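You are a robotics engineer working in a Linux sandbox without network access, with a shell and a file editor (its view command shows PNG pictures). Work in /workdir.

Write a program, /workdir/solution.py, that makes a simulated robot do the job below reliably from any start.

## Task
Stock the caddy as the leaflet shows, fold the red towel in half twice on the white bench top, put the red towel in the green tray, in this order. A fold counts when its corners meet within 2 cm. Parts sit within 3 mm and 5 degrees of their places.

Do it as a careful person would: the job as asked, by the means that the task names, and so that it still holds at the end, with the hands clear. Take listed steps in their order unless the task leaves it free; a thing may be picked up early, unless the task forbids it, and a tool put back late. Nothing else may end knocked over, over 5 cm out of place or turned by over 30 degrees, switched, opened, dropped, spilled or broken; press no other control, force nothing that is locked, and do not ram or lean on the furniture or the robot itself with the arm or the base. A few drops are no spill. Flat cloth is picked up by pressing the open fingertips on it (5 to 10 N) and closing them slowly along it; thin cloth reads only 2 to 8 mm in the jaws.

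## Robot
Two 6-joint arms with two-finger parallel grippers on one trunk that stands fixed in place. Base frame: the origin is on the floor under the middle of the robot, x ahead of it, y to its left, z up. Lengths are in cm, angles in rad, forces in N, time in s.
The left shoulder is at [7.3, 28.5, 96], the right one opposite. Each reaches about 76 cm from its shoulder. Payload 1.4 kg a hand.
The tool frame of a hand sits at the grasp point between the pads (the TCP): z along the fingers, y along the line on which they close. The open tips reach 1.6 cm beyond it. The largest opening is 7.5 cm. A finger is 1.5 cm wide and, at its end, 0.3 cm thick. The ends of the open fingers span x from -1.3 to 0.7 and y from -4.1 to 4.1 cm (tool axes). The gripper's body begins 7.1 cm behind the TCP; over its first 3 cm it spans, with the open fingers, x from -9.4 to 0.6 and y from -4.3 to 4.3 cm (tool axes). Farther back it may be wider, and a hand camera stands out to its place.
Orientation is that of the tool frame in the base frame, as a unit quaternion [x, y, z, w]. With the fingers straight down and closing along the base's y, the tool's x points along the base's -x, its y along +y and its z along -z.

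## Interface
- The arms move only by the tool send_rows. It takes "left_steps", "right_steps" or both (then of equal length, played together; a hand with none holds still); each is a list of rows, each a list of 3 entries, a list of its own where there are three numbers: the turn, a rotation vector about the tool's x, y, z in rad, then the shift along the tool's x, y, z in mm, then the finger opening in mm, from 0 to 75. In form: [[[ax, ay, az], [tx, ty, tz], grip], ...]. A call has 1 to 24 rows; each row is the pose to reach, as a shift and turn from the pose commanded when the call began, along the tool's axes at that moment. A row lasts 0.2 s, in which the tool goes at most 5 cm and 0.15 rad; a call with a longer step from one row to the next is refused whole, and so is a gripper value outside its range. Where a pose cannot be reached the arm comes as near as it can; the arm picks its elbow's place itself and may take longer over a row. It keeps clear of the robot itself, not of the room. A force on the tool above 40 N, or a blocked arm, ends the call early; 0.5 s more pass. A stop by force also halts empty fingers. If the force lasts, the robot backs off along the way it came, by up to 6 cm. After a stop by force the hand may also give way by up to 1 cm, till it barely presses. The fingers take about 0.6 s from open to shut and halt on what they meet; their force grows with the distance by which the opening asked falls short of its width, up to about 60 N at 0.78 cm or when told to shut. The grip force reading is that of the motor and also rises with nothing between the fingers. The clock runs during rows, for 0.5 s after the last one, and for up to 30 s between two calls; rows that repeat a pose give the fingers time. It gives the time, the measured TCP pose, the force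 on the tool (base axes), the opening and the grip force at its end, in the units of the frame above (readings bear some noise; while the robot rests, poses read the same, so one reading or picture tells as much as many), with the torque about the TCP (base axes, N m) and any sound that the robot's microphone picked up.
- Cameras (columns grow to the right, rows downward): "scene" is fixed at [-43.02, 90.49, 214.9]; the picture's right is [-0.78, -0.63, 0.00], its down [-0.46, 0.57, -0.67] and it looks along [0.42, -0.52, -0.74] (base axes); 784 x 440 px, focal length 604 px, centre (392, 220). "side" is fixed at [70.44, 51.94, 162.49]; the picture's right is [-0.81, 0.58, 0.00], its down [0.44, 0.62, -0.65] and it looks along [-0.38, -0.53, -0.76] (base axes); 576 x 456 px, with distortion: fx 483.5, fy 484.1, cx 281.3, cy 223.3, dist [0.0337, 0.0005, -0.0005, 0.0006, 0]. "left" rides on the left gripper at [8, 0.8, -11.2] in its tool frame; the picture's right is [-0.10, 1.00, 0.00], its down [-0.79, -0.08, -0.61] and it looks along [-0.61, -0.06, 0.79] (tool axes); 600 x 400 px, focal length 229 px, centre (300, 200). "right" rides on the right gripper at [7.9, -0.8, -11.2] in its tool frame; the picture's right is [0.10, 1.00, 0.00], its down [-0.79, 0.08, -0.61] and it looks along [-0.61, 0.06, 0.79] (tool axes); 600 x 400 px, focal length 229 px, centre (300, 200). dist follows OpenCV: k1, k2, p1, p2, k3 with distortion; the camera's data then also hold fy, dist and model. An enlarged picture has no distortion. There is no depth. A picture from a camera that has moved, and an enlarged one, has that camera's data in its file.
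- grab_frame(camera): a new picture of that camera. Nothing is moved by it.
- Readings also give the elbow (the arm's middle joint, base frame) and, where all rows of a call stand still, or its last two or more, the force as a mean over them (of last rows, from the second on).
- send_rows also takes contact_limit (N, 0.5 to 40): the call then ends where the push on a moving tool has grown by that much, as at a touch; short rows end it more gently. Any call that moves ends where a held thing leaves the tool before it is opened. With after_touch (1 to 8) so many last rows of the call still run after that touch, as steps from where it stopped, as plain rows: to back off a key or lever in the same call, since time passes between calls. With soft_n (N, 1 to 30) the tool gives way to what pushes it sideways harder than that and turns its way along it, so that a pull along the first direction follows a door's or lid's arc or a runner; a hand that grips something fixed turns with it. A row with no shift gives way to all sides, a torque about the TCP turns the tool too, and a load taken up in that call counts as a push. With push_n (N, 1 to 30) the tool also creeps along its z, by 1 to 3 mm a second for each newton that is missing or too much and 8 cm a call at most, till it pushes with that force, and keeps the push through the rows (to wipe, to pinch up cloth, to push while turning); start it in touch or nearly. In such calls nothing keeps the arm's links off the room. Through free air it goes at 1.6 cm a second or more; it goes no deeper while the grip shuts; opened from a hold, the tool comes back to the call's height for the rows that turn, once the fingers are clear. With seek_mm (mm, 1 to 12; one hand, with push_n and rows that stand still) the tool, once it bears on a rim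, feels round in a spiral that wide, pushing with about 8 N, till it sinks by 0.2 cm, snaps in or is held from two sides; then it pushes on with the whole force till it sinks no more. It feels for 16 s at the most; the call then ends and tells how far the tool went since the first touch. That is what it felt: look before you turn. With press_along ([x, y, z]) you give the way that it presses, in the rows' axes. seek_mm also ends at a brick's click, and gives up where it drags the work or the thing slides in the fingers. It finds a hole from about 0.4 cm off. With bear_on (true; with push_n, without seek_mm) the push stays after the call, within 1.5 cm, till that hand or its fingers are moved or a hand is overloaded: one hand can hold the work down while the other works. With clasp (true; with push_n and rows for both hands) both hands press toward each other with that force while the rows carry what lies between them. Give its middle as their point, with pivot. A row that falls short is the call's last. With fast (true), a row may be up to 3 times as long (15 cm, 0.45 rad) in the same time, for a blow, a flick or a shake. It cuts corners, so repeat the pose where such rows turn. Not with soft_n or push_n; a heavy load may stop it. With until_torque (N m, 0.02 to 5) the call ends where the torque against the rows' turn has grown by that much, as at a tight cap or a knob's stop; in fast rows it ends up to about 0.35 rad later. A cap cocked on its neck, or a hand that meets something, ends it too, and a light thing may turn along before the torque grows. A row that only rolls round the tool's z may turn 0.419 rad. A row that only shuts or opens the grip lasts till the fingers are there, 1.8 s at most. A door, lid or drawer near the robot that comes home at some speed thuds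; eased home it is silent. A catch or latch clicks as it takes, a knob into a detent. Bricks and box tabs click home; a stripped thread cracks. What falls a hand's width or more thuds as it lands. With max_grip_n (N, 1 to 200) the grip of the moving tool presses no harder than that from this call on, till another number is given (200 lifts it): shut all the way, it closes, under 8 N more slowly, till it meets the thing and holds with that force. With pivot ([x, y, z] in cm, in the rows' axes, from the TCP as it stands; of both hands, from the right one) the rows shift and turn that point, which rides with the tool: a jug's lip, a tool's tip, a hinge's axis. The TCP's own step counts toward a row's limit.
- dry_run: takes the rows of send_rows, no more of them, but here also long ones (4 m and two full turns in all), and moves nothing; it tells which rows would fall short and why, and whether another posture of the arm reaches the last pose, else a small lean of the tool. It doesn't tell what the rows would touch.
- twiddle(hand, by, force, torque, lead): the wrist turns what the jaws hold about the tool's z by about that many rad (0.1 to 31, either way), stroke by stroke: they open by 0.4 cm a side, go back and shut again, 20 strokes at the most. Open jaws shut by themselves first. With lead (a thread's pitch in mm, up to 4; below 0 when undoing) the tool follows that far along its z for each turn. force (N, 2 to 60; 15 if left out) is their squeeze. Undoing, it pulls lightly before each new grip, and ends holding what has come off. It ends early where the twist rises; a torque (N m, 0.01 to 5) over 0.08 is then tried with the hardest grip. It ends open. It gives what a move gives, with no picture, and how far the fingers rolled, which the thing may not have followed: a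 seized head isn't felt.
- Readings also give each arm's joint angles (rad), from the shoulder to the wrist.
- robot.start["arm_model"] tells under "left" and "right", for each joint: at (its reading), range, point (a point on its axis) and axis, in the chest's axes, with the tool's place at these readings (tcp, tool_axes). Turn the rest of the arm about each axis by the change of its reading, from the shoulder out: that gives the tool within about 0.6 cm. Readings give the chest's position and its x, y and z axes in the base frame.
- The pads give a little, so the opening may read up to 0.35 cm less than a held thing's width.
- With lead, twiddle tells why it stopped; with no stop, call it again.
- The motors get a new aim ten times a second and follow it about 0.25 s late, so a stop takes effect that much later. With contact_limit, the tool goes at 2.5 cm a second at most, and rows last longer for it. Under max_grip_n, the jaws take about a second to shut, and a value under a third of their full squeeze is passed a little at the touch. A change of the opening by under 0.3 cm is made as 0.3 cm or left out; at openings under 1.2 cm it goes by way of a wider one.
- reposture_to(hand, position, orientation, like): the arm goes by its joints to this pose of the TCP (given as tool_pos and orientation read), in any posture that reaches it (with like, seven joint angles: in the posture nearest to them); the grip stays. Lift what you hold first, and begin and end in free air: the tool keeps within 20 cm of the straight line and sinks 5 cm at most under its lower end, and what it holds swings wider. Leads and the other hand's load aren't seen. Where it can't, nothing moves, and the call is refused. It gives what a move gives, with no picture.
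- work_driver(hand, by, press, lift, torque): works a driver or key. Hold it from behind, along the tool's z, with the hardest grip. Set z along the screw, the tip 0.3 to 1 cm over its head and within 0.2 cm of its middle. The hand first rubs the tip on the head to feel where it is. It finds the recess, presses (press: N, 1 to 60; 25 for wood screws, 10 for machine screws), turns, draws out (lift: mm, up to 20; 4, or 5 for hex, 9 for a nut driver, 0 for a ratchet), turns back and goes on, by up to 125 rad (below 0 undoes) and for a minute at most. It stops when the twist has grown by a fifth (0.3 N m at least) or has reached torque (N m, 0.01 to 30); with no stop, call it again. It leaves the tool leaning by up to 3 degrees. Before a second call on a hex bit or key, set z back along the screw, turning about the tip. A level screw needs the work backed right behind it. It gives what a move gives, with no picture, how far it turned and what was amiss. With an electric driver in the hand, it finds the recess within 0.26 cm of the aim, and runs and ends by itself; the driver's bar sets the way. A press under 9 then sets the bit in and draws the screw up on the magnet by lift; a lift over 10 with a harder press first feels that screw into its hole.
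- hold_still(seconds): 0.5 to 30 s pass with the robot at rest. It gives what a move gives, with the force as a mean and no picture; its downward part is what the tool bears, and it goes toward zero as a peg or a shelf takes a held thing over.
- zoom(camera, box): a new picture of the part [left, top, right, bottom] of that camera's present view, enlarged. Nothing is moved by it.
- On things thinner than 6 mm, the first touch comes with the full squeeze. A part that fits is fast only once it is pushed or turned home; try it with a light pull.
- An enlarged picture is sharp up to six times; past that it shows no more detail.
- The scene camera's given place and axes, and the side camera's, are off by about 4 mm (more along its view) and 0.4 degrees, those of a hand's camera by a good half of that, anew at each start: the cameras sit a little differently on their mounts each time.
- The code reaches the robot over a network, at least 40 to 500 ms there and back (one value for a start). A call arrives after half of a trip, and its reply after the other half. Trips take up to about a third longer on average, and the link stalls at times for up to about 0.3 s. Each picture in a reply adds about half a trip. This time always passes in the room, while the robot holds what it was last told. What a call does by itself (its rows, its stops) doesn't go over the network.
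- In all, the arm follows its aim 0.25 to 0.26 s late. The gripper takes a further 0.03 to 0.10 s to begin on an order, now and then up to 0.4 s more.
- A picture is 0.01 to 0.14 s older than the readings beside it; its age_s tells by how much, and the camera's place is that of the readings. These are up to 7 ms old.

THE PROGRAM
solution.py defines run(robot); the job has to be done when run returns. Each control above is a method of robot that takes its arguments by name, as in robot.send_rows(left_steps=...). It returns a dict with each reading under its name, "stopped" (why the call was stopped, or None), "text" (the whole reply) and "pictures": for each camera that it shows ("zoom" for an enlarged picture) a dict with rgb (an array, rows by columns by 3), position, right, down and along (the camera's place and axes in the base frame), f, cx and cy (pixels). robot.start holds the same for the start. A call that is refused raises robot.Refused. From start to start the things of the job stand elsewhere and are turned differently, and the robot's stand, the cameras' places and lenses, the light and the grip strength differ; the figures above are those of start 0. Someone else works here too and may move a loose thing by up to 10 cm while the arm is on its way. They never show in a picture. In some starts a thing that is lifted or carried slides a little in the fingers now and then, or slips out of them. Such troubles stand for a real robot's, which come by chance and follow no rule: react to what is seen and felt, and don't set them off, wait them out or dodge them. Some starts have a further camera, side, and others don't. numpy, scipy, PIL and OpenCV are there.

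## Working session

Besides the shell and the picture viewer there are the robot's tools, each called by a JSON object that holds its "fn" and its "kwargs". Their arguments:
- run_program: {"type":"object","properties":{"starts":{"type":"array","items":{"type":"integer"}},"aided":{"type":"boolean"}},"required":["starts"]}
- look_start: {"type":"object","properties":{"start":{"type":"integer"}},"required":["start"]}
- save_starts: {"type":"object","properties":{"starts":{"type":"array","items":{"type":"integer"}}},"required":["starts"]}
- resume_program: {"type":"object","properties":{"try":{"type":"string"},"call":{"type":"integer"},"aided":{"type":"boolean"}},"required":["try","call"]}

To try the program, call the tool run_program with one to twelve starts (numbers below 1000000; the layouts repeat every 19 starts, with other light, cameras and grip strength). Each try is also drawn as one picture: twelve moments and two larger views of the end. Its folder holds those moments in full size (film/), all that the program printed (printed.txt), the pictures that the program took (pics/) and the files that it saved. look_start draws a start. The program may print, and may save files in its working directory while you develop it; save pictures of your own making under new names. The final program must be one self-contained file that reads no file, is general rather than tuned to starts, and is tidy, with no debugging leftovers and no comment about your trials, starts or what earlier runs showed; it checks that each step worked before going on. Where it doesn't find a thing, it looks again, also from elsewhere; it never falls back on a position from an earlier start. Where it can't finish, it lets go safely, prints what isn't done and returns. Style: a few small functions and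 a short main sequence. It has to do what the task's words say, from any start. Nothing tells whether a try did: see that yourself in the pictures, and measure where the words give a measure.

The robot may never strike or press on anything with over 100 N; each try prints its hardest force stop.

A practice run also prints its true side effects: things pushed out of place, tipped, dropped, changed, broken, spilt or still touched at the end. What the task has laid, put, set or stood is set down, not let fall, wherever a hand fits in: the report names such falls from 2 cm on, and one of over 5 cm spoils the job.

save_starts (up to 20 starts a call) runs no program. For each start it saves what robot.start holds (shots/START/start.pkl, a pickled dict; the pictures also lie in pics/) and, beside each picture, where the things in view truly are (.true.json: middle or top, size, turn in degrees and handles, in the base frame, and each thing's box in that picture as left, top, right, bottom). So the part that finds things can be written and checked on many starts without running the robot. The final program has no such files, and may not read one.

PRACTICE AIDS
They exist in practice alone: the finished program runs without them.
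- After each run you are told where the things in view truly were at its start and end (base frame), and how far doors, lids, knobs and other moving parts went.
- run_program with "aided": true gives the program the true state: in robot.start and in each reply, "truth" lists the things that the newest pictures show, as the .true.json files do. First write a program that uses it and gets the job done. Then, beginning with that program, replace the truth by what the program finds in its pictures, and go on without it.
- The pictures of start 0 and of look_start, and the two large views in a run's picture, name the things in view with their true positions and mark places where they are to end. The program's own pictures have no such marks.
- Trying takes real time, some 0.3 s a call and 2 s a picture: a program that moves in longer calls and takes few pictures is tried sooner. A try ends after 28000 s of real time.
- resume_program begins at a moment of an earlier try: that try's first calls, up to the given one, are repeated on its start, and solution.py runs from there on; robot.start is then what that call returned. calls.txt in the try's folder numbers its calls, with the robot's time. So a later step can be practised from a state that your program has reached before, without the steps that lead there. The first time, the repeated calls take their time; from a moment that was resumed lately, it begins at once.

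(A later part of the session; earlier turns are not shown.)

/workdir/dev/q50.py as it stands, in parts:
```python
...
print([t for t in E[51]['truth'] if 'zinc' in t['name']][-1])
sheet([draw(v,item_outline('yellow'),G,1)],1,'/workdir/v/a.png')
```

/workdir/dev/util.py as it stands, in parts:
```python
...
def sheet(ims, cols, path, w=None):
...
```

{"fn": "run_program", "kwargs": {"starts": [228,231,232,234,236,239,240,242,230,241,246,245]}}

```text
start 228: the program ran to its end; ended at 523 s after 406 calls; force stops 0; side effects: none; picture: runs/032_start228/film.png
truly, at the start (base frame, cm): signal horn middle [30.0, -32.8, 80.2], turned 179.0 degrees; sun lotion bottle middle [25.6, -50.3, 80.0], turned -160.0 degrees; sting spray can middle [26.9, -41.4, 79.4], turned -7.0 degrees; lesson wax block middle [27.7, -61.5, 76.7], turned -65.0 degrees; lesson wax block middle [34.0, -41.8, 76.7], turned 98.0 degrees; face zinc stick middle [46.4, -61.5, 77.5], turned 45.0 degrees; face zinc stick middle [42.3, -55.6, 77.5], turned -101.0 degrees; face zinc stick middle [32.7, -23.3, 77.5], turned 30.0 degrees; face zinc stick middle [28.1, -11.9, 77.5], turned -30.0 degrees; red towel middle [45.8, -2.7, 75.9], its own corners [[34.5, 2.8, 74.3], [49.3, 1.8, 74.3], [60.0, -5.5, 77.5], [35.0, -15.9, 74.3]], 35% lying open; white bench top top [56.6, -3.0, 74.0], turned -90.0 degrees; green tray top [39.6, 33.0, 74.4], turned -90.0 degrees; lesson caddy middle [48.1, -40.5, 75.5], turned -90.0 degrees
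truly, at the end (base frame, cm): signal horn middle [54.2, -33.4, 81.0], turned -111.0 degrees; sun lotion bottle middle [54.1, -40.4, 80.8], turned -128.0 degrees; sting spray can middle [54.2, -47.4, 80.2], turned 43.0 degrees; lesson wax block middle [47.8, -35.5, 77.5], turned -90.0 degrees; lesson wax block middle [47.8, -45.5, 77.5], turned 90.0 degrees; face zinc stick middle [42.2, -32.3, 78.3], turned 135.0 degrees; face zinc stick middle [42.1, -37.9, 78.3], turned -141.0 degrees; face zinc stick middle [42.2, -43.3, 78.3], turned -50.0 degrees; face zinc stick middle [42.2, -48.6, 78.3], turned -100.0 degrees; red towel middle [39.5, 34.5, 75.6], its own corners [[30.4, 41.4, 74.7], [29.6, 42.0, 75.4], [29.4, 41.6, 76.1], [30.4, 42.0, 76.5]], 26% lying open; white bench top top [56.6, -3.0, 74.0], turned -90.0 degrees; green tray top [39.6, 33.0, 74.4], turned -90.0 degrees; green tray middle [39.6, 33.0, 76.0], turned -90.0 degrees; lesson caddy middle [48.1, -40.5, 75.5], turned -90.0 degrees
Done: the caddy is stocked and the towel lies folded in the tray.

start 231: the program ran to its end; ended at 624 s after 384 calls; force stops 0; side effects: none; picture: runs/032_start231/film.png
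truly, at the start (base frame, cm): signal horn middle [55.0, -50.5, 80.2], turned 82.0 degrees; sun lotion bottle middle [29.5, -40.5, 80.0], turned -66.0 degrees; sting spray can middle [44.9, -17.4, 79.4], turned 161.0 degrees; lesson wax block middle [36.2, -56.0, 76.7], turned -13.0 degrees; lesson wax block middle [46.9, -56.2, 76.7], turned 26.0 degrees; face zinc stick middle [32.8, -22.7, 77.5], turned 66.0 degrees; face zinc stick middle [36.9, -50.9, 77.5], turned 178.0 degrees; face zinc stick middle [39.0, -26.4, 77.5], turned -71.0 degrees; face zinc stick middle [38.3, -15.5, 77.5], turned -157.0 degrees; red towel middle [41.6, 6.2, 75.9], its own corners [[29.4, 6.6, 74.3], [43.1, 11.7, 74.4], [54.7, 11.3, 77.2], [39.2, -10.8, 74.3]], 35% lying open; white bench top top [61.6, 2.0, 74.0], turned -90.0 degrees; green tray top [44.6, 38.0, 74.4], turned -90.0 degrees; lesson caddy middle [53.1, -35.5, 75.5], turned -90.0 degrees
truly, at the end (base frame, cm): signal horn middle [59.0, -28.4, 81.0], turned 42.0 degrees; sun lotion bottle middle [59.2, -35.6, 80.8], turned -56.0 degrees; sting spray can middle [59.2, -42.4, 80.2], turned 131.0 degrees; lesson wax block middle [52.9, -30.5, 77.5], turned -90.0 degrees; lesson wax block middle [53.0, -40.5, 77.5], turned -90.0 degrees; face zinc stick middle [47.1, -27.3, 78.3], turned 105.0 degrees; face zinc stick middle [47.1, -32.7, 78.3], turned -102.0 degrees; face zinc stick middle [47.1, -38.3, 78.3], turned -151.0 degrees; face zinc stick middle [47.2, -43.5, 78.3], turned 163.0 degrees; red towel middle [44.3, 38.9, 75.6], its own corners [[35.1, 45.8, 74.7], [34.3, 46.3, 75.4], [34.9, 47.1, 76.2], [35.9, 47.0, 76.6]], 27% lying open; white bench top top [61.6, 2.0, 74.0], turned -90.0 degrees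; green tray top [44.6, 38.0, 74.4], turned -90.0 degrees; green tray middle [44.6, 38.0, 76.0], turned -90.0 degrees; lesson caddy middle [53.1, -35.5, 75.5], turned -90.0 degrees
Done: the caddy is stocked and the towel lies folded in the tray.

start 232: the program ran to its end; ended at 616 s after 398 calls; force stops 0; side effects: none; picture: runs/032_start232/film.png
truly, at the start (base frame, cm): signal horn middle [37.5, -29.0, 80.2], turned -42.0 degrees; sun lotion bottle middle [36.4, -40.8, 80.0], turned -85.0 degrees; sting spray can middle [29.6, -12.5, 79.4], turned 164.0 degrees; lesson wax block middle [28.7, -48.3, 76.7], turned -90.0 degrees; lesson wax block middle [37.2, -52.1, 76.7], turned -45.0 degrees; face zinc stick middle [29.3, -36.3, 77.5], turned -22.0 degrees; face zinc stick middle [34.3, -62.0, 77.5], turned -163.0 degrees; face zinc stick middle [34.5, -21.0, 77.5], turned 174.0 degrees; face zinc stick middle [30.7, -29.6, 77.5], turned 35.0 degrees; red towel middle [44.9, 2.6, 76.0], its own corners [[33.6, 6.7, 74.3], [48.0, 7.5, 74.3], [59.5, 2.5, 76.8], [36.6, -12.5, 74.3]], 35% lying open; white bench top top [61.6, 2.0, 74.0], turned -90.0 degrees; green tray top [44.6, 38.0, 74.4], turned -90.0 degrees; lesson caddy middle [53.1, -35.5, 75.5], turned -90.0 degrees
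truly, at the end (base frame, cm): signal horn middle [59.2, -28.5, 81.0], turned -104.0 degrees; sun lotion bottle middle [59.2, -35.4, 80.8], turned -74.0 degrees; sting spray can middle [59.0, -42.4, 80.2], turned 108.0 degrees; lesson wax block middle [52.8, -30.5, 77.5], turned -90.0 degrees; lesson wax block middle [53.0, -40.5, 77.5], turned -90.0 degrees; face zinc stick middle [47.1, -27.3, 78.3], turned 69.0 degrees; face zinc stick middle [47.2, -32.8, 78.3], turned -134.0 degrees; face zinc stick middle [47.2, -38.1, 78.3], turned 85.0 degrees; face zinc stick middle [47.2, -43.5, 78.3], turned 15.0 degrees; red towel middle [45.0, 38.4, 75.6], its own corners [[36.5, 45.5, 74.7], [35.3, 46.7, 75.2], [35.7, 46.4, 76.2], [36.7, 46.5, 76.6]], 26% lying open; white bench top top [61.6, 2.0, 74.0], turned -90.0 degrees; green tray top [44.6, 38.0, 74.4], turned -90.0 degrees; green tray middle [44.6, 38.0, 76.0], turned -90.0 degrees; lesson caddy middle [53.1, -35.5, 75.5], turned -90.0 degrees
Done: the caddy is stocked and the towel lies folded in the tray.

start 234: the program ran to its end; ended at 515 s after 395 calls; force stops 0; side effects: none; picture: runs/032_start234/film.png
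truly, at the start (base frame, cm): signal horn middle [52.7, -9.4, 80.2], turned 132.0 degrees; sun lotion bottle middle [33.6, -32.4, 80.0], turned -128.0 degrees; sting spray can middle [33.2, -19.5, 79.4], turned -104.0 degrees; lesson wax block middle [36.1, -45.8, 76.7], turned -162.0 degrees; lesson wax block middle [24.0, -39.0, 76.7], turned -158.0 degrees; face zinc stick middle [24.5, -21.3, 77.5], turned 66.0 degrees; face zinc stick middle [50.5, -49.9, 77.5], turned 69.0 degrees; face zinc stick middle [27.6, -53.3, 77.5], turned -46.0 degrees; face zinc stick middle [37.5, -13.0, 77.5], turned 162.0 degrees; red towel middle [42.2, 9.2, 76.0], its own corners [[30.9, 12.8, 74.3], [45.1, 14.2, 74.3], [56.7, 9.8, 76.4], [34.5, -5.5, 74.3]], 34% lying open; white bench top top [56.6, 7.0, 74.0], turned -90.0 degrees; green tray top [39.6, 43.0, 74.4], turned -90.0 degrees; lesson caddy middle [48.1, -30.5, 75.5], turned -90.0 degrees
truly, at the end (base frame, cm): signal horn middle [54.0, -23.5, 81.0], turned 173.0 degrees; sun lotion bottle middle [54.2, -30.5, 80.8], turned -128.0 degrees; sting spray can middle [54.2, -37.4, 80.2], turned -134.0 degrees; lesson wax block middle [47.9, -25.4, 77.5], turned 90.0 degrees; lesson wax block middle [47.9, -35.6, 77.5], turned 90.0 degrees; face zinc stick middle [42.2, -22.4, 78.3], turned 57.0 degrees; face zinc stick middle [42.0, -27.8, 78.3], turned 139.0 degrees; face zinc stick middle [42.2, -33.1, 78.3], turned 55.0 degrees; face zinc stick middle [42.2, -38.7, 78.3], turned 122.0 degrees; red towel middle [39.0, 44.1, 75.6], its own corners [[29.7, 50.5, 74.7], [28.9, 51.5, 75.4], [28.8, 51.3, 76.0], [30.3, 51.3, 76.5]], 26% lying open; white bench top top [56.6, 7.0, 74.0], turned -90.0 degrees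; green tray top [39.6, 43.0, 74.4], turned -90.0 degrees; green tray middle [39.6, 43.0, 76.0], turned -90.0 degrees; lesson caddy middle [48.1, -30.5, 75.5], turned -90.0 degrees
Done: the caddy is stocked and the towel lies folded in the tray.

start 236: the program ran to its end; ended at 619 s after 410 calls; force stops 0; side effects: none; picture: runs/032_start236/film.png
truly, at the start (base frame, cm): signal horn middle [29.0, -46.8, 80.2], turned -169.0 degrees; sun lotion bottle middle [36.5, -45.5, 80.0], turned 46.0 degrees; sting spray can middle [38.5, -36.2, 79.4], turned -96.0 degrees; lesson wax block middle [36.0, -61.1, 76.7], turned 97.0 degrees; lesson wax block middle [56.2, -54.5, 76.7], turned -160.0 degrees; face zinc stick middle [38.1, -23.6, 77.5], turned -130.0 degrees; face zinc stick middle [29.3, -53.4, 77.5], turned 11.0 degrees; face zinc stick middle [30.0, -27.1, 77.5], turned 126.0 degrees; face zinc stick middle [31.9, -14.2, 77.5], turned -94.0 degrees; red towel middle [50.1, -4.3, 75.9], its own corners [[38.0, -3.3, 74.3], [52.2, 0.7, 74.3], [64.5, -1.6, 76.3], [44.6, -19.4, 74.3]], 34% lying open; white bench top top [61.6, 2.0, 74.0], turned -90.0 degrees; green tray top [44.6, 38.0, 74.4], turned -90.0 degrees
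truly, at the end (base frame, cm): signal horn middle [59.2, -28.6, 81.0], turned -57.0 degrees; sun lotion bottle middle [59.2, -35.5, 80.8], turned 69.0 degrees; sting spray can middle [59.2, -42.5, 80.2], turned -93.0 degrees; lesson wax block middle [52.9, -30.4, 77.5], turned -90.0 degrees; lesson wax block middle [52.9, -40.4, 77.5], turned 90.0 degrees; face zinc stick middle [47.2, -27.3, 78.3], turned -93.0 degrees; face zinc stick middle [47.2, -32.7, 78.3], turned 112.0 degrees; face zinc stick middle [47.2, -38.1, 78.3], turned 26.0 degrees; face zinc stick middle [47.2, -43.6, 78.3], turned -144.0 degrees; red towel middle [44.4, 38.4, 75.6], its own corners [[35.5, 45.5, 74.7], [34.9, 46.2, 75.3], [34.0, 45.9, 76.0], [35.5, 45.9, 76.6]], 26% lying open; white bench top top [61.6, 2.0, 74.0], turned -90.0 degrees; green tray top [44.6, 38.0, 74.4], turned -90.0 degrees; green tray middle [44.6, 38.0, 76.0], turned -90.0 degrees; lesson caddy middle [53.1, -35.5, 75.5], turned -90.0 degrees
Done: the caddy is stocked and the towel lies folded in the tray.

start 239: the program ran to its end; ended at 568 s after 399 calls; force stops 0; side effects: none; picture: runs/032_start239/film.png
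truly, at the start (base frame, cm): signal horn middle [51.3, -61.4, 80.2], turned 124.0 degrees; sun lotion bottle middle [44.9, -54.1, 80.0], turned -95.0 degrees; sting spray can middle [38.9, -37.5, 79.4], turned -65.0 degrees; lesson wax block middle [30.8, -56.2, 76.7], turned 23.0 degrees; lesson wax block middle [31.0, -40.0, 76.7], turned 87.0 degrees; face zinc stick middle [31.1, -29.6, 77.5], turned 55.0 degrees; face zinc stick middle [37.1, -17.5, 77.5], turned -105.0 degrees; face zinc stick middle [35.8, -45.1, 77.5], turned -19.0 degrees; face zinc stick middle [33.7, -10.9, 77.5], turned 12.0 degrees; red towel middle [45.1, 5.7, 75.9], its own corners [[33.2, 9.0, 74.3], [47.9, 10.5, 74.3], [59.9, 5.8, 76.2], [37.1, -9.3, 74.3]], 35% lying open; white bench top top [61.6, 2.0, 74.0], turned -90.0 degrees; green tray top [44.6, 38.0, 74.4], turned -90.0 degrees; lesson caddy middle [53.1, -35.5, 75.5], turned -90.0 degrees
truly, at the end (base frame, cm): signal horn middle [59.1, -28.6, 81.0], turned 147.0 degrees; sun lotion bottle middle [59.2, -35.6, 80.8], turned -76.0 degrees; sting spray can middle [59.2, -42.6, 80.2], turned -66.0 degrees; lesson wax block middle [52.9, -30.4, 77.5], turned -90.0 degrees; lesson wax block middle [52.8, -40.6, 77.5], turned -90.0 degrees; face zinc stick middle [47.2, -27.3, 78.3], turned 104.0 degrees; face zinc stick middle [47.2, -32.7, 78.3], turned -75.0 degrees; face zinc stick middle [47.2, -38.3, 78.3], turned -60.0 degrees; face zinc stick middle [47.2, -43.6, 78.3], turned -38.0 degrees; red towel middle [43.5, 38.6, 75.5], its own corners [[34.4, 43.9, 74.7], [33.5, 46.8, 74.7], [33.5, 46.7, 75.5], [35.3, 46.7, 76.0]], 28% lying open; white bench top top [61.6, 2.0, 74.0], turned -90.0 degrees; green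 tray top [44.6, 38.0, 74.4], turned -90.0 degrees; green tray middle [44.6, 38.0, 76.0], turned -90.0 degrees; lesson caddy middle [53.1, -35.5, 75.5], turned -90.0 degrees
Done: the caddy is stocked and the towel lies folded in the tray.

start 240: the program ran to its end; ended at 719 s after 426 calls; force stops 0; side effects: none; picture: runs/032_start240/film.png
truly, at the start (base frame, cm): signal horn middle [42.2, -22.7, 80.2], turned -140.0 degrees; sun lotion bottle middle [35.0, -12.1, 80.0], turned -17.0 degrees; sting spray can middle [42.6, -30.6, 79.4], turned -157.0 degrees; lesson wax block middle [45.6, -51.7, 76.7], turned 0.0 degrees; lesson wax block middle [40.3, -58.3, 76.7], turned -18.0 degrees; face zinc stick middle [35.9, -35.8, 77.5], turned -29.0 degrees; face zinc stick middle [35.3, -28.2, 77.5], turned 68.0 degrees; face zinc stick middle [50.8, -46.2, 77.5], turned 177.0 degrees; face zinc stick middle [37.1, -48.0, 77.5], turned -131.0 degrees; red towel middle [45.8, 10.5, 75.9], its own corners [[37.5, 19.6, 74.3], [50.9, 14.3, 74.5], [59.2, 3.1, 76.4], [32.0, -0.1, 74.3]], 37% lying open; white bench top top [66.6, 7.0, 74.0], turned -90.0 degrees; green tray top [49.6, 43.0, 74.4], turned -90.0 degrees
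truly, at the end (base frame, cm): signal horn middle [64.0, -23.4, 81.0], turned 169.0 degrees; sun lotion bottle middle [64.0, -30.5, 80.8], turned -46.0 degrees; sting spray can middle [64.2, -37.6, 80.2], turned -178.0 degrees; lesson wax block middle [57.9, -25.4, 77.5], turned -90.0 degrees; lesson wax block middle [57.9, -35.4, 77.5], turned -89.0 degrees; face zinc stick middle [52.1, -22.3, 78.3], turned 31.0 degrees; face zinc stick middle [52.1, -27.8, 78.3], turned 117.0 degrees; face zinc stick middle [52.2, -33.2, 78.3], turned -113.0 degrees; face zinc stick middle [52.2, -38.7, 78.3], turned -111.0 degrees; red towel middle [49.7, 43.9, 75.6], its own corners [[40.9, 50.8, 74.7], [39.9, 51.6, 75.1], [39.9, 51.2, 76.2], [40.9, 51.8, 76.7]], 26% lying open; white bench top top [66.6, 7.0, 74.0], turned -90.0 degrees; green tray top [49.6, 43.0, 74.4], turned -90.0 degrees; green tray middle [49.6, 43.0, 76.0], turned -90.0 degrees; lesson caddy middle [58.1, -30.5, 75.5], turned -90.0 degrees
Done: the caddy is stocked and the towel lies folded in the tray.

start 242: the program ran to its end; ended at 597 s after 401 calls; force stops 0; side effects: none; picture: runs/032_start242/film.png
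truly, at the start (base frame, cm): signal horn middle [43.3, -12.6, 80.2], turned -166.0 degrees; sun lotion bottle middle [63.1, -47.1, 80.0], turned -152.0 degrees; sting spray can middle [32.6, -24.3, 79.4], turned -164.0 degrees; lesson wax block middle [37.0, -44.2, 76.7], turned 133.0 degrees; lesson wax block middle [43.4, -34.7, 76.7], turned -57.0 degrees; face zinc stick middle [39.0, -52.4, 77.5], turned 159.0 degrees; face zinc stick middle [43.8, -57.8, 77.5], turned -163.0 degrees; face zinc stick middle [36.6, -15.2, 77.5], turned 141.0 degrees; face zinc stick middle [38.9, -26.7, 77.5], turned -63.0 degrees; red towel middle [49.7, 10.8, 75.9], its own corners [[39.4, 17.3, 74.3], [53.8, 15.2, 74.3], [64.1, 7.6, 76.7], [38.7, -1.4, 74.3]], 34% lying open; white bench top top [66.6, 7.0, 74.0], turned -90.0 degrees; green tray top [49.6, 43.0, 74.4], turned -90.0 degrees
truly, at the end (base frame, cm): signal horn middle [64.0, -23.4, 81.0], turned 132.0 degrees; sun lotion bottle middle [64.2, -30.6, 80.8], turned -133.0 degrees; sting spray can middle [64.0, -37.5, 80.2], turned 176.0 degrees; lesson wax block middle [57.8, -25.6, 77.5], turned -90.0 degrees; lesson wax block middle [57.9, -35.6, 77.5], turned -90.0 degrees; face zinc stick middle [52.2, -22.3, 78.3], turned -101.0 degrees; face zinc stick middle [52.2, -27.9, 78.3], turned -124.0 degrees; face zinc stick middle [52.2, -33.1, 78.3], turned 161.0 degrees; face zinc stick middle [52.2, -38.5, 78.3], turned -84.0 degrees; red towel middle [48.3, 43.8, 75.6], its own corners [[39.3, 49.3, 74.7], [37.7, 49.9, 75.1], [37.4, 50.1, 75.8], [38.6, 50.3, 76.4]], 27% lying open; white bench top top [66.6, 7.0, 74.0], turned -90.0 degrees; green tray top [49.6, 43.0, 74.4], turned -90.0 degrees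; green tray middle [49.6, 43.0, 76.0], turned -90.0 degrees; lesson caddy middle [58.1, -30.5, 75.5], turned -90.0 degrees
Done: the caddy is stocked and the towel lies folded in the tray.

start 230: the program ran to its end; ended at 812 s after 572 calls; force stops 0; side effects: none; picture: runs/032_start230/film.png
truly, at the start (base frame, cm): signal horn middle [48.0, -41.0, 80.2], turned -2.0 degrees; sun lotion bottle middle [49.1, -34.8, 80.0], turned -102.0 degrees; sting spray can middle [47.1, -13.6, 79.4], turned 85.0 degrees; lesson wax block middle [39.2, -48.1, 76.7], turned -73.0 degrees; lesson wax block middle [39.2, -31.9, 76.7], turned -6.0 degrees; face zinc stick middle [62.1, -49.0, 77.5], turned -98.0 degrees; face zinc stick middle [55.6, -39.8, 77.5], turned -78.0 degrees; face zinc stick middle [45.9, -5.2, 77.5], turned 143.0 degrees; face zinc stick middle [49.4, -23.3, 77.5], turned 12.0 degrees; red towel middle [55.2, 14.5, 75.9], its own corners [[46.8, 23.9, 74.3], [59.9, 18.4, 74.3], [68.4, 6.9, 76.8], [41.1, 3.7, 74.3]], 37% lying open; white bench top top [71.6, 12.0, 74.0], turned -90.0 degrees; green tray top [54.6, 48.0, 74.4], turned -90.0 degrees
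truly, at the end (base frame, cm): signal horn middle [69.0, -18.4, 81.0], turned -12.0 degrees; sun lotion bottle middle [69.1, -25.4, 80.8], turned -53.0 degrees; sting spray can middle [69.2, -32.6, 80.2], turned 64.0 degrees; lesson wax block middle [63.0, -20.5, 77.5], turned 90.0 degrees; lesson wax block middle [63.0, -30.4, 77.5], turned 90.0 degrees; face zinc stick middle [57.1, -17.5, 78.3], turned -20.0 degrees; face zinc stick middle [57.2, -22.9, 78.3], turned -19.0 degrees; face zinc stick middle [57.2, -28.2, 78.3], turned 173.0 degrees; face zinc stick middle [57.2, -33.6, 78.3], turned 2.0 degrees; red towel middle [53.3, 48.7, 75.6], its own corners [[44.3, 55.4, 74.7], [43.6, 56.2, 75.3], [43.2, 56.3, 76.0], [44.6, 56.6, 76.5]], 27% lying open; white bench top top [71.6, 12.0, 74.0], turned -90.0 degrees; green tray top [54.6, 48.0, 74.4], turned -90.0 degrees; green tray middle [54.6, 48.0, 76.0], turned -90.0 degrees
Done: the caddy is stocked and the towel lies folded in the tray.

start 241: the program ran to its end; ended at 527 s after 393 calls; force stops 0; side effects: none; picture: runs/032_start241/film.png
truly, at the start (base frame, cm): signal horn middle [28.4, -21.9, 80.2], turned 80.0 degrees; sun lotion bottle middle [40.6, -50.0, 80.0], turned 112.0 degrees; sting spray can middle [23.3, -49.1, 79.4], turned 105.0 degrees; lesson wax block middle [32.1, -54.2, 76.7], turned -138.0 degrees; lesson wax block middle [33.5, -30.5, 76.7], turned -112.0 degrees; face zinc stick middle [34.5, -19.9, 77.5], turned -171.0 degrees; face zinc stick middle [34.4, -43.9, 77.5], turned -170.0 degrees; face zinc stick middle [49.9, -11.2, 77.5], turned 149.0 degrees; face zinc stick middle [33.0, -13.4, 77.5], turned -106.0 degrees; red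 towel middle [43.4, 8.2, 75.9], its own corners [[35.5, 17.6, 74.3], [48.5, 12.0, 74.4], [56.2, 0.2, 77.5], [28.7, -2.1, 74.3]], 37% lying open; white bench top top [56.6, 7.0, 74.0], turned -90.0 degrees; green tray top [39.6, 43.0, 74.4], turned -90.0 degrees; lesson caddy middle [48.1, -30.5, 75.5], turned -90.0 degrees
truly, at the end (base frame, cm): signal horn middle [54.0, -23.4, 81.0], turned 89.0 degrees; sun lotion bottle middle [54.2, -30.6, 80.8], turned 137.0 degrees; sting spray can middle [54.1, -37.4, 80.2], turned 175.0 degrees; lesson wax block middle [48.0, -25.6, 77.5], turned 90.0 degrees; lesson wax block middle [47.9, -35.5, 77.5], turned 91.0 degrees; face zinc stick middle [42.2, -22.3, 78.3], turned -131.0 degrees; face zinc stick middle [42.1, -27.7, 78.3], turned -90.0 degrees; face zinc stick middle [42.2, -33.3, 78.3], turned 59.0 degrees; face zinc stick middle [42.2, -38.6, 78.3], turned -146.0 degrees; red towel middle [39.7, 43.7, 75.6], its own corners [[31.0, 50.0, 74.7], [29.2, 50.5, 75.0], [29.5, 51.1, 75.9], [30.0, 51.2, 76.6]], 26% lying open; white bench top top [56.6, 7.0, 74.0], turned -90.0 degrees; green tray top [39.6, 43.0, 74.4], turned -90.0 degrees; green tray middle [39.6, 43.0, 76.0], turned -90.0 degrees; lesson caddy middle [48.1, -30.5, 75.5], turned -90.0 degrees
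Done: the caddy is stocked and the towel lies folded in the tray.

start 246: the program ran to its end; ended at 538 s after 410 calls; force stops 0; side effects: none; picture: runs/032_start246/film.png
truly, at the start (base frame, cm): signal horn middle [35.5, -13.9, 80.2], turned 36.0 degrees; sun lotion bottle middle [28.3, -29.0, 80.0], turned -43.0 degrees; sting spray can middle [19.9, -27.6, 79.4], turned 101.0 degrees; lesson wax block middle [21.9, -47.6, 76.7], turned -13.0 degrees; lesson wax block middle [39.0, -49.3, 76.7], turned -134.0 degrees; face zinc stick middle [25.2, -20.4, 77.5], turned 116.0 degrees; face zinc stick middle [23.0, -56.3, 77.5], turned -60.0 degrees; face zinc stick middle [28.0, -41.5, 77.5], turned 35.0 degrees; face zinc stick middle [21.7, -15.3, 77.5], turned 23.0 degrees; red towel middle [34.1, 9.0, 75.9], its own corners [[22.1, 9.0, 74.3], [36.6, 13.9, 74.3], [48.4, 10.4, 76.9], [27.1, -5.4, 74.3]], 34% lying open; white bench top top [51.6, 7.0, 74.0], turned -90.0 degrees; green tray top [34.6, 43.0, 74.4], turned -90.0 degrees; lesson caddy middle [43.1, -30.5, 75.5], turned -90.0 degrees; leaflet middle [69.6, -17.5, 87.3], turned -102.0 degrees
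truly, at the end (base frame, cm): signal horn middle [49.2, -23.4, 81.0], turned 66.0 degrees; sun lotion bottle middle [49.2, -30.6, 80.8], turned -63.0 degrees; sting spray can middle [49.2, -37.5, 80.2], turned 53.0 degrees; lesson wax block middle [42.8, -25.6, 77.5], turned -90.0 degrees; lesson wax block middle [42.9, -35.5, 77.5], turned 90.0 degrees; face zinc stick middle [37.2, -22.3, 78.3], turned 106.0 degrees; face zinc stick middle [37.2, -27.8, 78.3], turned 81.0 degrees; face zinc stick middle [37.2, -33.1, 78.3], turned 134.0 degrees; face zinc stick middle [37.2, -38.5, 78.3], turned -26.0 degrees; red towel middle [35.0, 44.3, 75.6], its own corners [[26.0, 51.2, 74.7], [25.4, 52.0, 75.4], [25.5, 52.0, 76.1], [26.3, 52.1, 76.7]], 26% lying open; white bench top top [51.6, 7.0, 74.0], turned -90.0 degrees; green tray top [34.6, 43.0, 74.4], turned -90.0 degrees; green tray middle [34.6, 43.0, 76.0], turned -90.0 degrees; lesson caddy middle [43.1, -30.5, 75.5], turned -90.0 degrees
Done: the caddy is stocked and the towel lies folded in the tray.

start 245: the program ran to its end; ended at 605 s after 430 calls; force stops 0; side effects: none; picture: runs/032_start245/film.png
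truly, at the start (base frame, cm): signal horn middle [35.2, -17.7, 80.2], turned -174.0 degrees; sun lotion bottle middle [38.5, -33.1, 80.0], turned 54.0 degrees; sting spray can middle [29.7, -41.1, 79.4], turned 66.0 degrees; lesson wax block middle [31.2, -61.4, 76.7], turned -56.0 degrees; lesson wax block middle [38.1, -50.7, 76.7], turned -170.0 degrees; face zinc stick middle [31.3, -31.1, 77.5], turned 13.0 degrees; face zinc stick middle [38.9, -59.4, 77.5], turned -51.0 degrees; face zinc stick middle [41.7, -17.2, 77.5], turned -68.0 degrees; face zinc stick middle [29.2, -18.4, 77.5], turned 169.0 degrees; red towel middle [43.0, -0.4, 76.0], its own corners [[32.6, 4.9, 74.3], [47.3, 4.3, 74.3], [57.7, -2.6, 75.5], [33.1, -12.4, 74.3]], 34% lying open; white bench top top [61.6, 2.0, 74.0], turned -90.0 degrees; green tray top [44.6, 38.0, 74.4], turned -90.0 degrees
truly, at the end (base frame, cm): signal horn middle [59.1, -28.5, 81.0], turned -134.0 degrees; sun lotion bottle middle [59.2, -35.4, 80.8], turned 53.0 degrees; sting spray can middle [59.2, -42.6, 80.2], turned 96.0 degrees; lesson wax block middle [52.9, -30.4, 77.5], turned -89.0 degrees; lesson wax block middle [53.0, -40.5, 77.5], turned 90.0 degrees; face zinc stick middle [47.2, -27.5, 78.3], turned 61.0 degrees; face zinc stick middle [47.1, -32.7, 78.3], turned 19.0 degrees; face zinc stick middle [47.2, -38.3, 78.3], turned -158.0 degrees; face zinc stick middle [47.2, -43.5, 78.3], turned 109.0 degrees; red towel middle [43.9, 38.6, 75.6], its own corners [[35.6, 45.9, 74.7], [34.1, 46.7, 75.1], [34.5, 46.8, 76.0], [35.6, 46.6, 76.5]], 27% lying open; white bench top top [61.6, 2.0, 74.0], turned -90.0 degrees; green tray top [44.6, 38.0, 74.4], turned -90.0 degrees; green tray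 middle [44.6, 38.0, 76.0], turned -90.0 degrees; lesson caddy middle [53.1, -35.5, 75.5], turned -90.0 degrees
Done: the caddy is stocked and the towel lies folded in the tray.
```

```bash
cd /workdir; cp solution.py dev/solution_032.py; cp -r src dev/src_032; ls runs/032_start239 runs/032_start239/film; ls runs/032_start239/pics | tail -42 | grep png | tr '\n' ' '; tail -75 runs/032_start239/calls.txt | cut -c1-100 | tr '\n' ';' | cut -c1-3000
```

```text
runs/032_start239:
calls.txt
film
film.png
pics
printed.txt
solution.py

runs/032_start239/film:
00_0s.png
01_26s.png
02_51s.png
03_89s.png
04_115s.png
05_145s.png
06_182s.png
07_225s.png
08_278s.png
09_383s.png
10_477s.png
11_568s.png
332_right.png 335_right.png 349_left.png 366_left.png 367_right.png 369_left.png 370_right.png 374_left.png 375_right.png 377_right.png 394_left.png 395_right.png 397_right.png 408_right.png 415_left.png 416_right.png 418_left.png 420_left.png 422_left.png 424_left.png 445_left.png 325 445.4 s grab_frame;326 446.5 s send_rows;327 446.7 s grab_frame;328 447.0 s grab_frame;329 450.4 s send_rows;330 452.1 s send_rows;331 452.3 s grab_frame;332 452.6 s grab_frame;333 454.4 s hold_still;334 454.5 s grab_frame;335 455.9 s send_rows;336 457.2 s send_rows;337 458.3 s send_rows;338 459.2 s send_rows;339 460.1 s send_rows;340 461.0 s send_rows;341 464.2 s send_rows;342 465.1 s send_rows;343 466.7 s send_rows;344 469.6 s send_rows;345 475.1 s send_rows;346 476.6 s send_rows;347 478.3 s send_rows;348 480.6 s send_rows;349 483.5 s send_rows;350 483.7 s grab_frame;351 484.0 s grab_frame;352 486.3 s send_rows;353 486.4 s grab_frame;354 489.3 s send_rows;355 490.5 s send_rows;356 491.6 s send_rows;357 492.5 s send_rows;358 493.4 s send_rows;359 494.3 s send_rows;360 496.6 s send_rows;361 497.4 s send_rows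;362 502.5 s send_rows;363 502.7 s grab_frame;364 507.8 s send_rows;365 509.2 s send_rows;366 510.7 s send_rows;367 513.2 s send_rows;368 515.3 s send_rows;369 518.0 s send_rows;370 518.2 s grab_frame;371 518.5 s grab_frame;372 521.2 s send_rows;373 521.4 s grab_frame;374 522.6 s send_rows;375 522.8 s grab_frame;376 524.3 s send_rows;377 524.4 s grab_frame;378 527.6 s send_rows;379 527.8 s grab_frame;380 530.4 s send_rows;381 531.7 s send_rows;382 532.8 s send_rows;383 533.6 s send_rows;384 534.5 s send_rows;385 535.4 s send_rows;386 539.2 s send_rows;387 540.1 s send_rows;388 544.4 s send_rows;389 545.6 s send_rows;390 550.9 s send_rows;391 552.8 s send_rows;392 555.9 s send_rows;393 557.6 s send_rows;394 558.9 s send_rows;395 560.4 s send_rows;396 562.6 s send_rows;397 565.7 s send_rows;398 565.9 s grab_frame;399 567.5 s send_rows;
```

View /workdir/runs/032_start239/film.png

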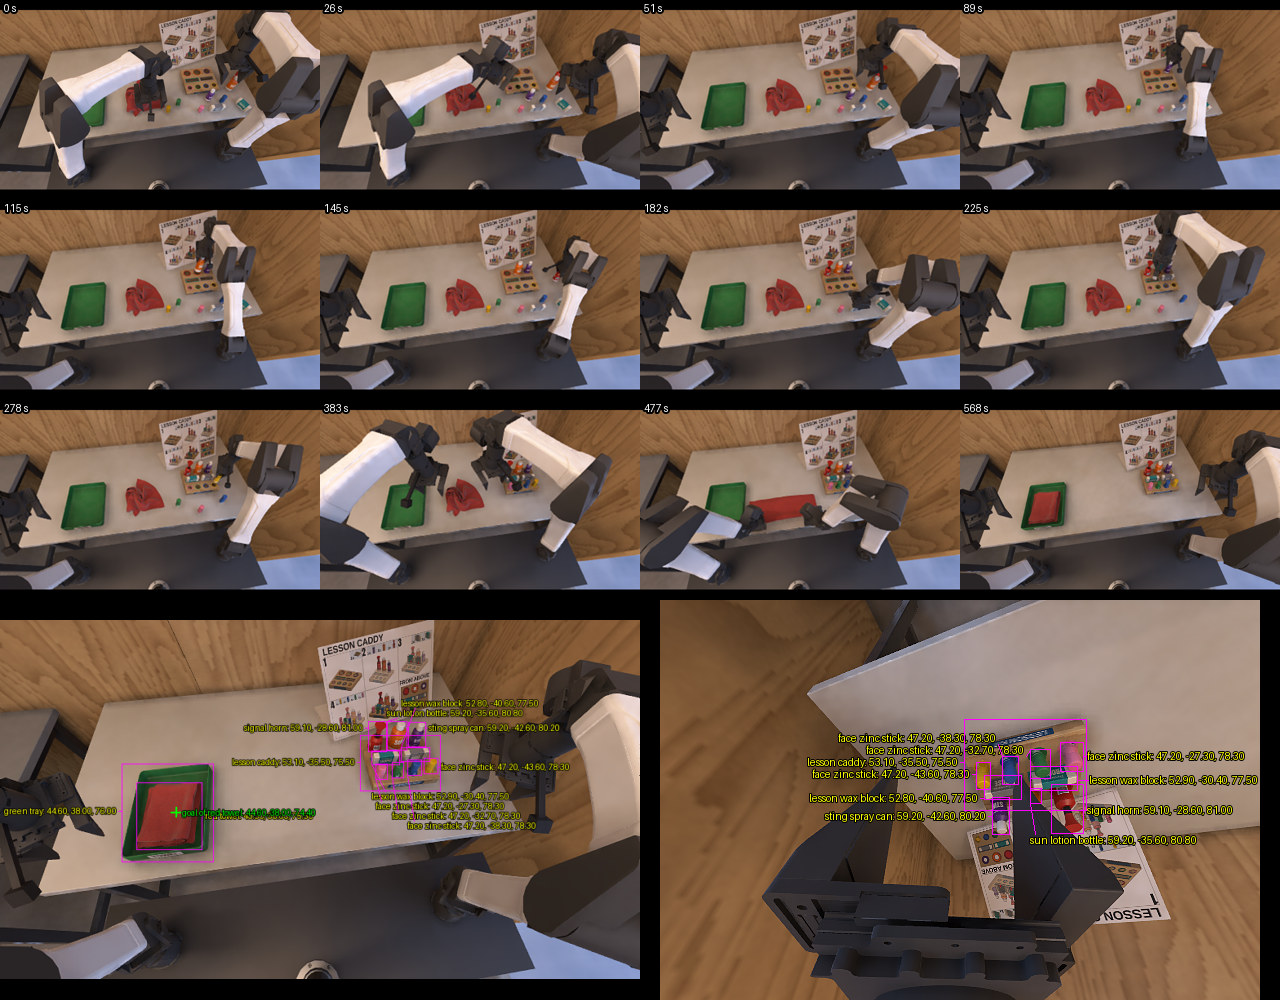

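```bash
cd /workdir/dev; cat > pv.py <<'EOF'
import sys,glob,cv2,numpy as np
from util import sheet
ims=[]
for run in sys.argv[1].split(','):
    F=sorted(glob.glob(f'/workdir/runs/{run}/pics/*.png'))
    for f in eval('F['+sys.argv[2]+']'):
        i=cv2.cvtColor(cv2.imread(f),cv2.COLOR_BGR2RGB);H=int(sys.argv[4]);i=cv2.resize(i,(int(i.shape[1]*H/i.shape[0]),H),interpolation=cv2.INTER_AREA);cv2.putText(i,run[-3:]+' '+f.split('/')[-1],(5,16),0,.5,(255,255,0),1);ims.append(i)
sheet(ims,int(sys.argv[3]),'/workdir/v/a.png')
EOF
python3 pv.py 032_start239 "-16:" 4 320
```

```text
(no output)
```

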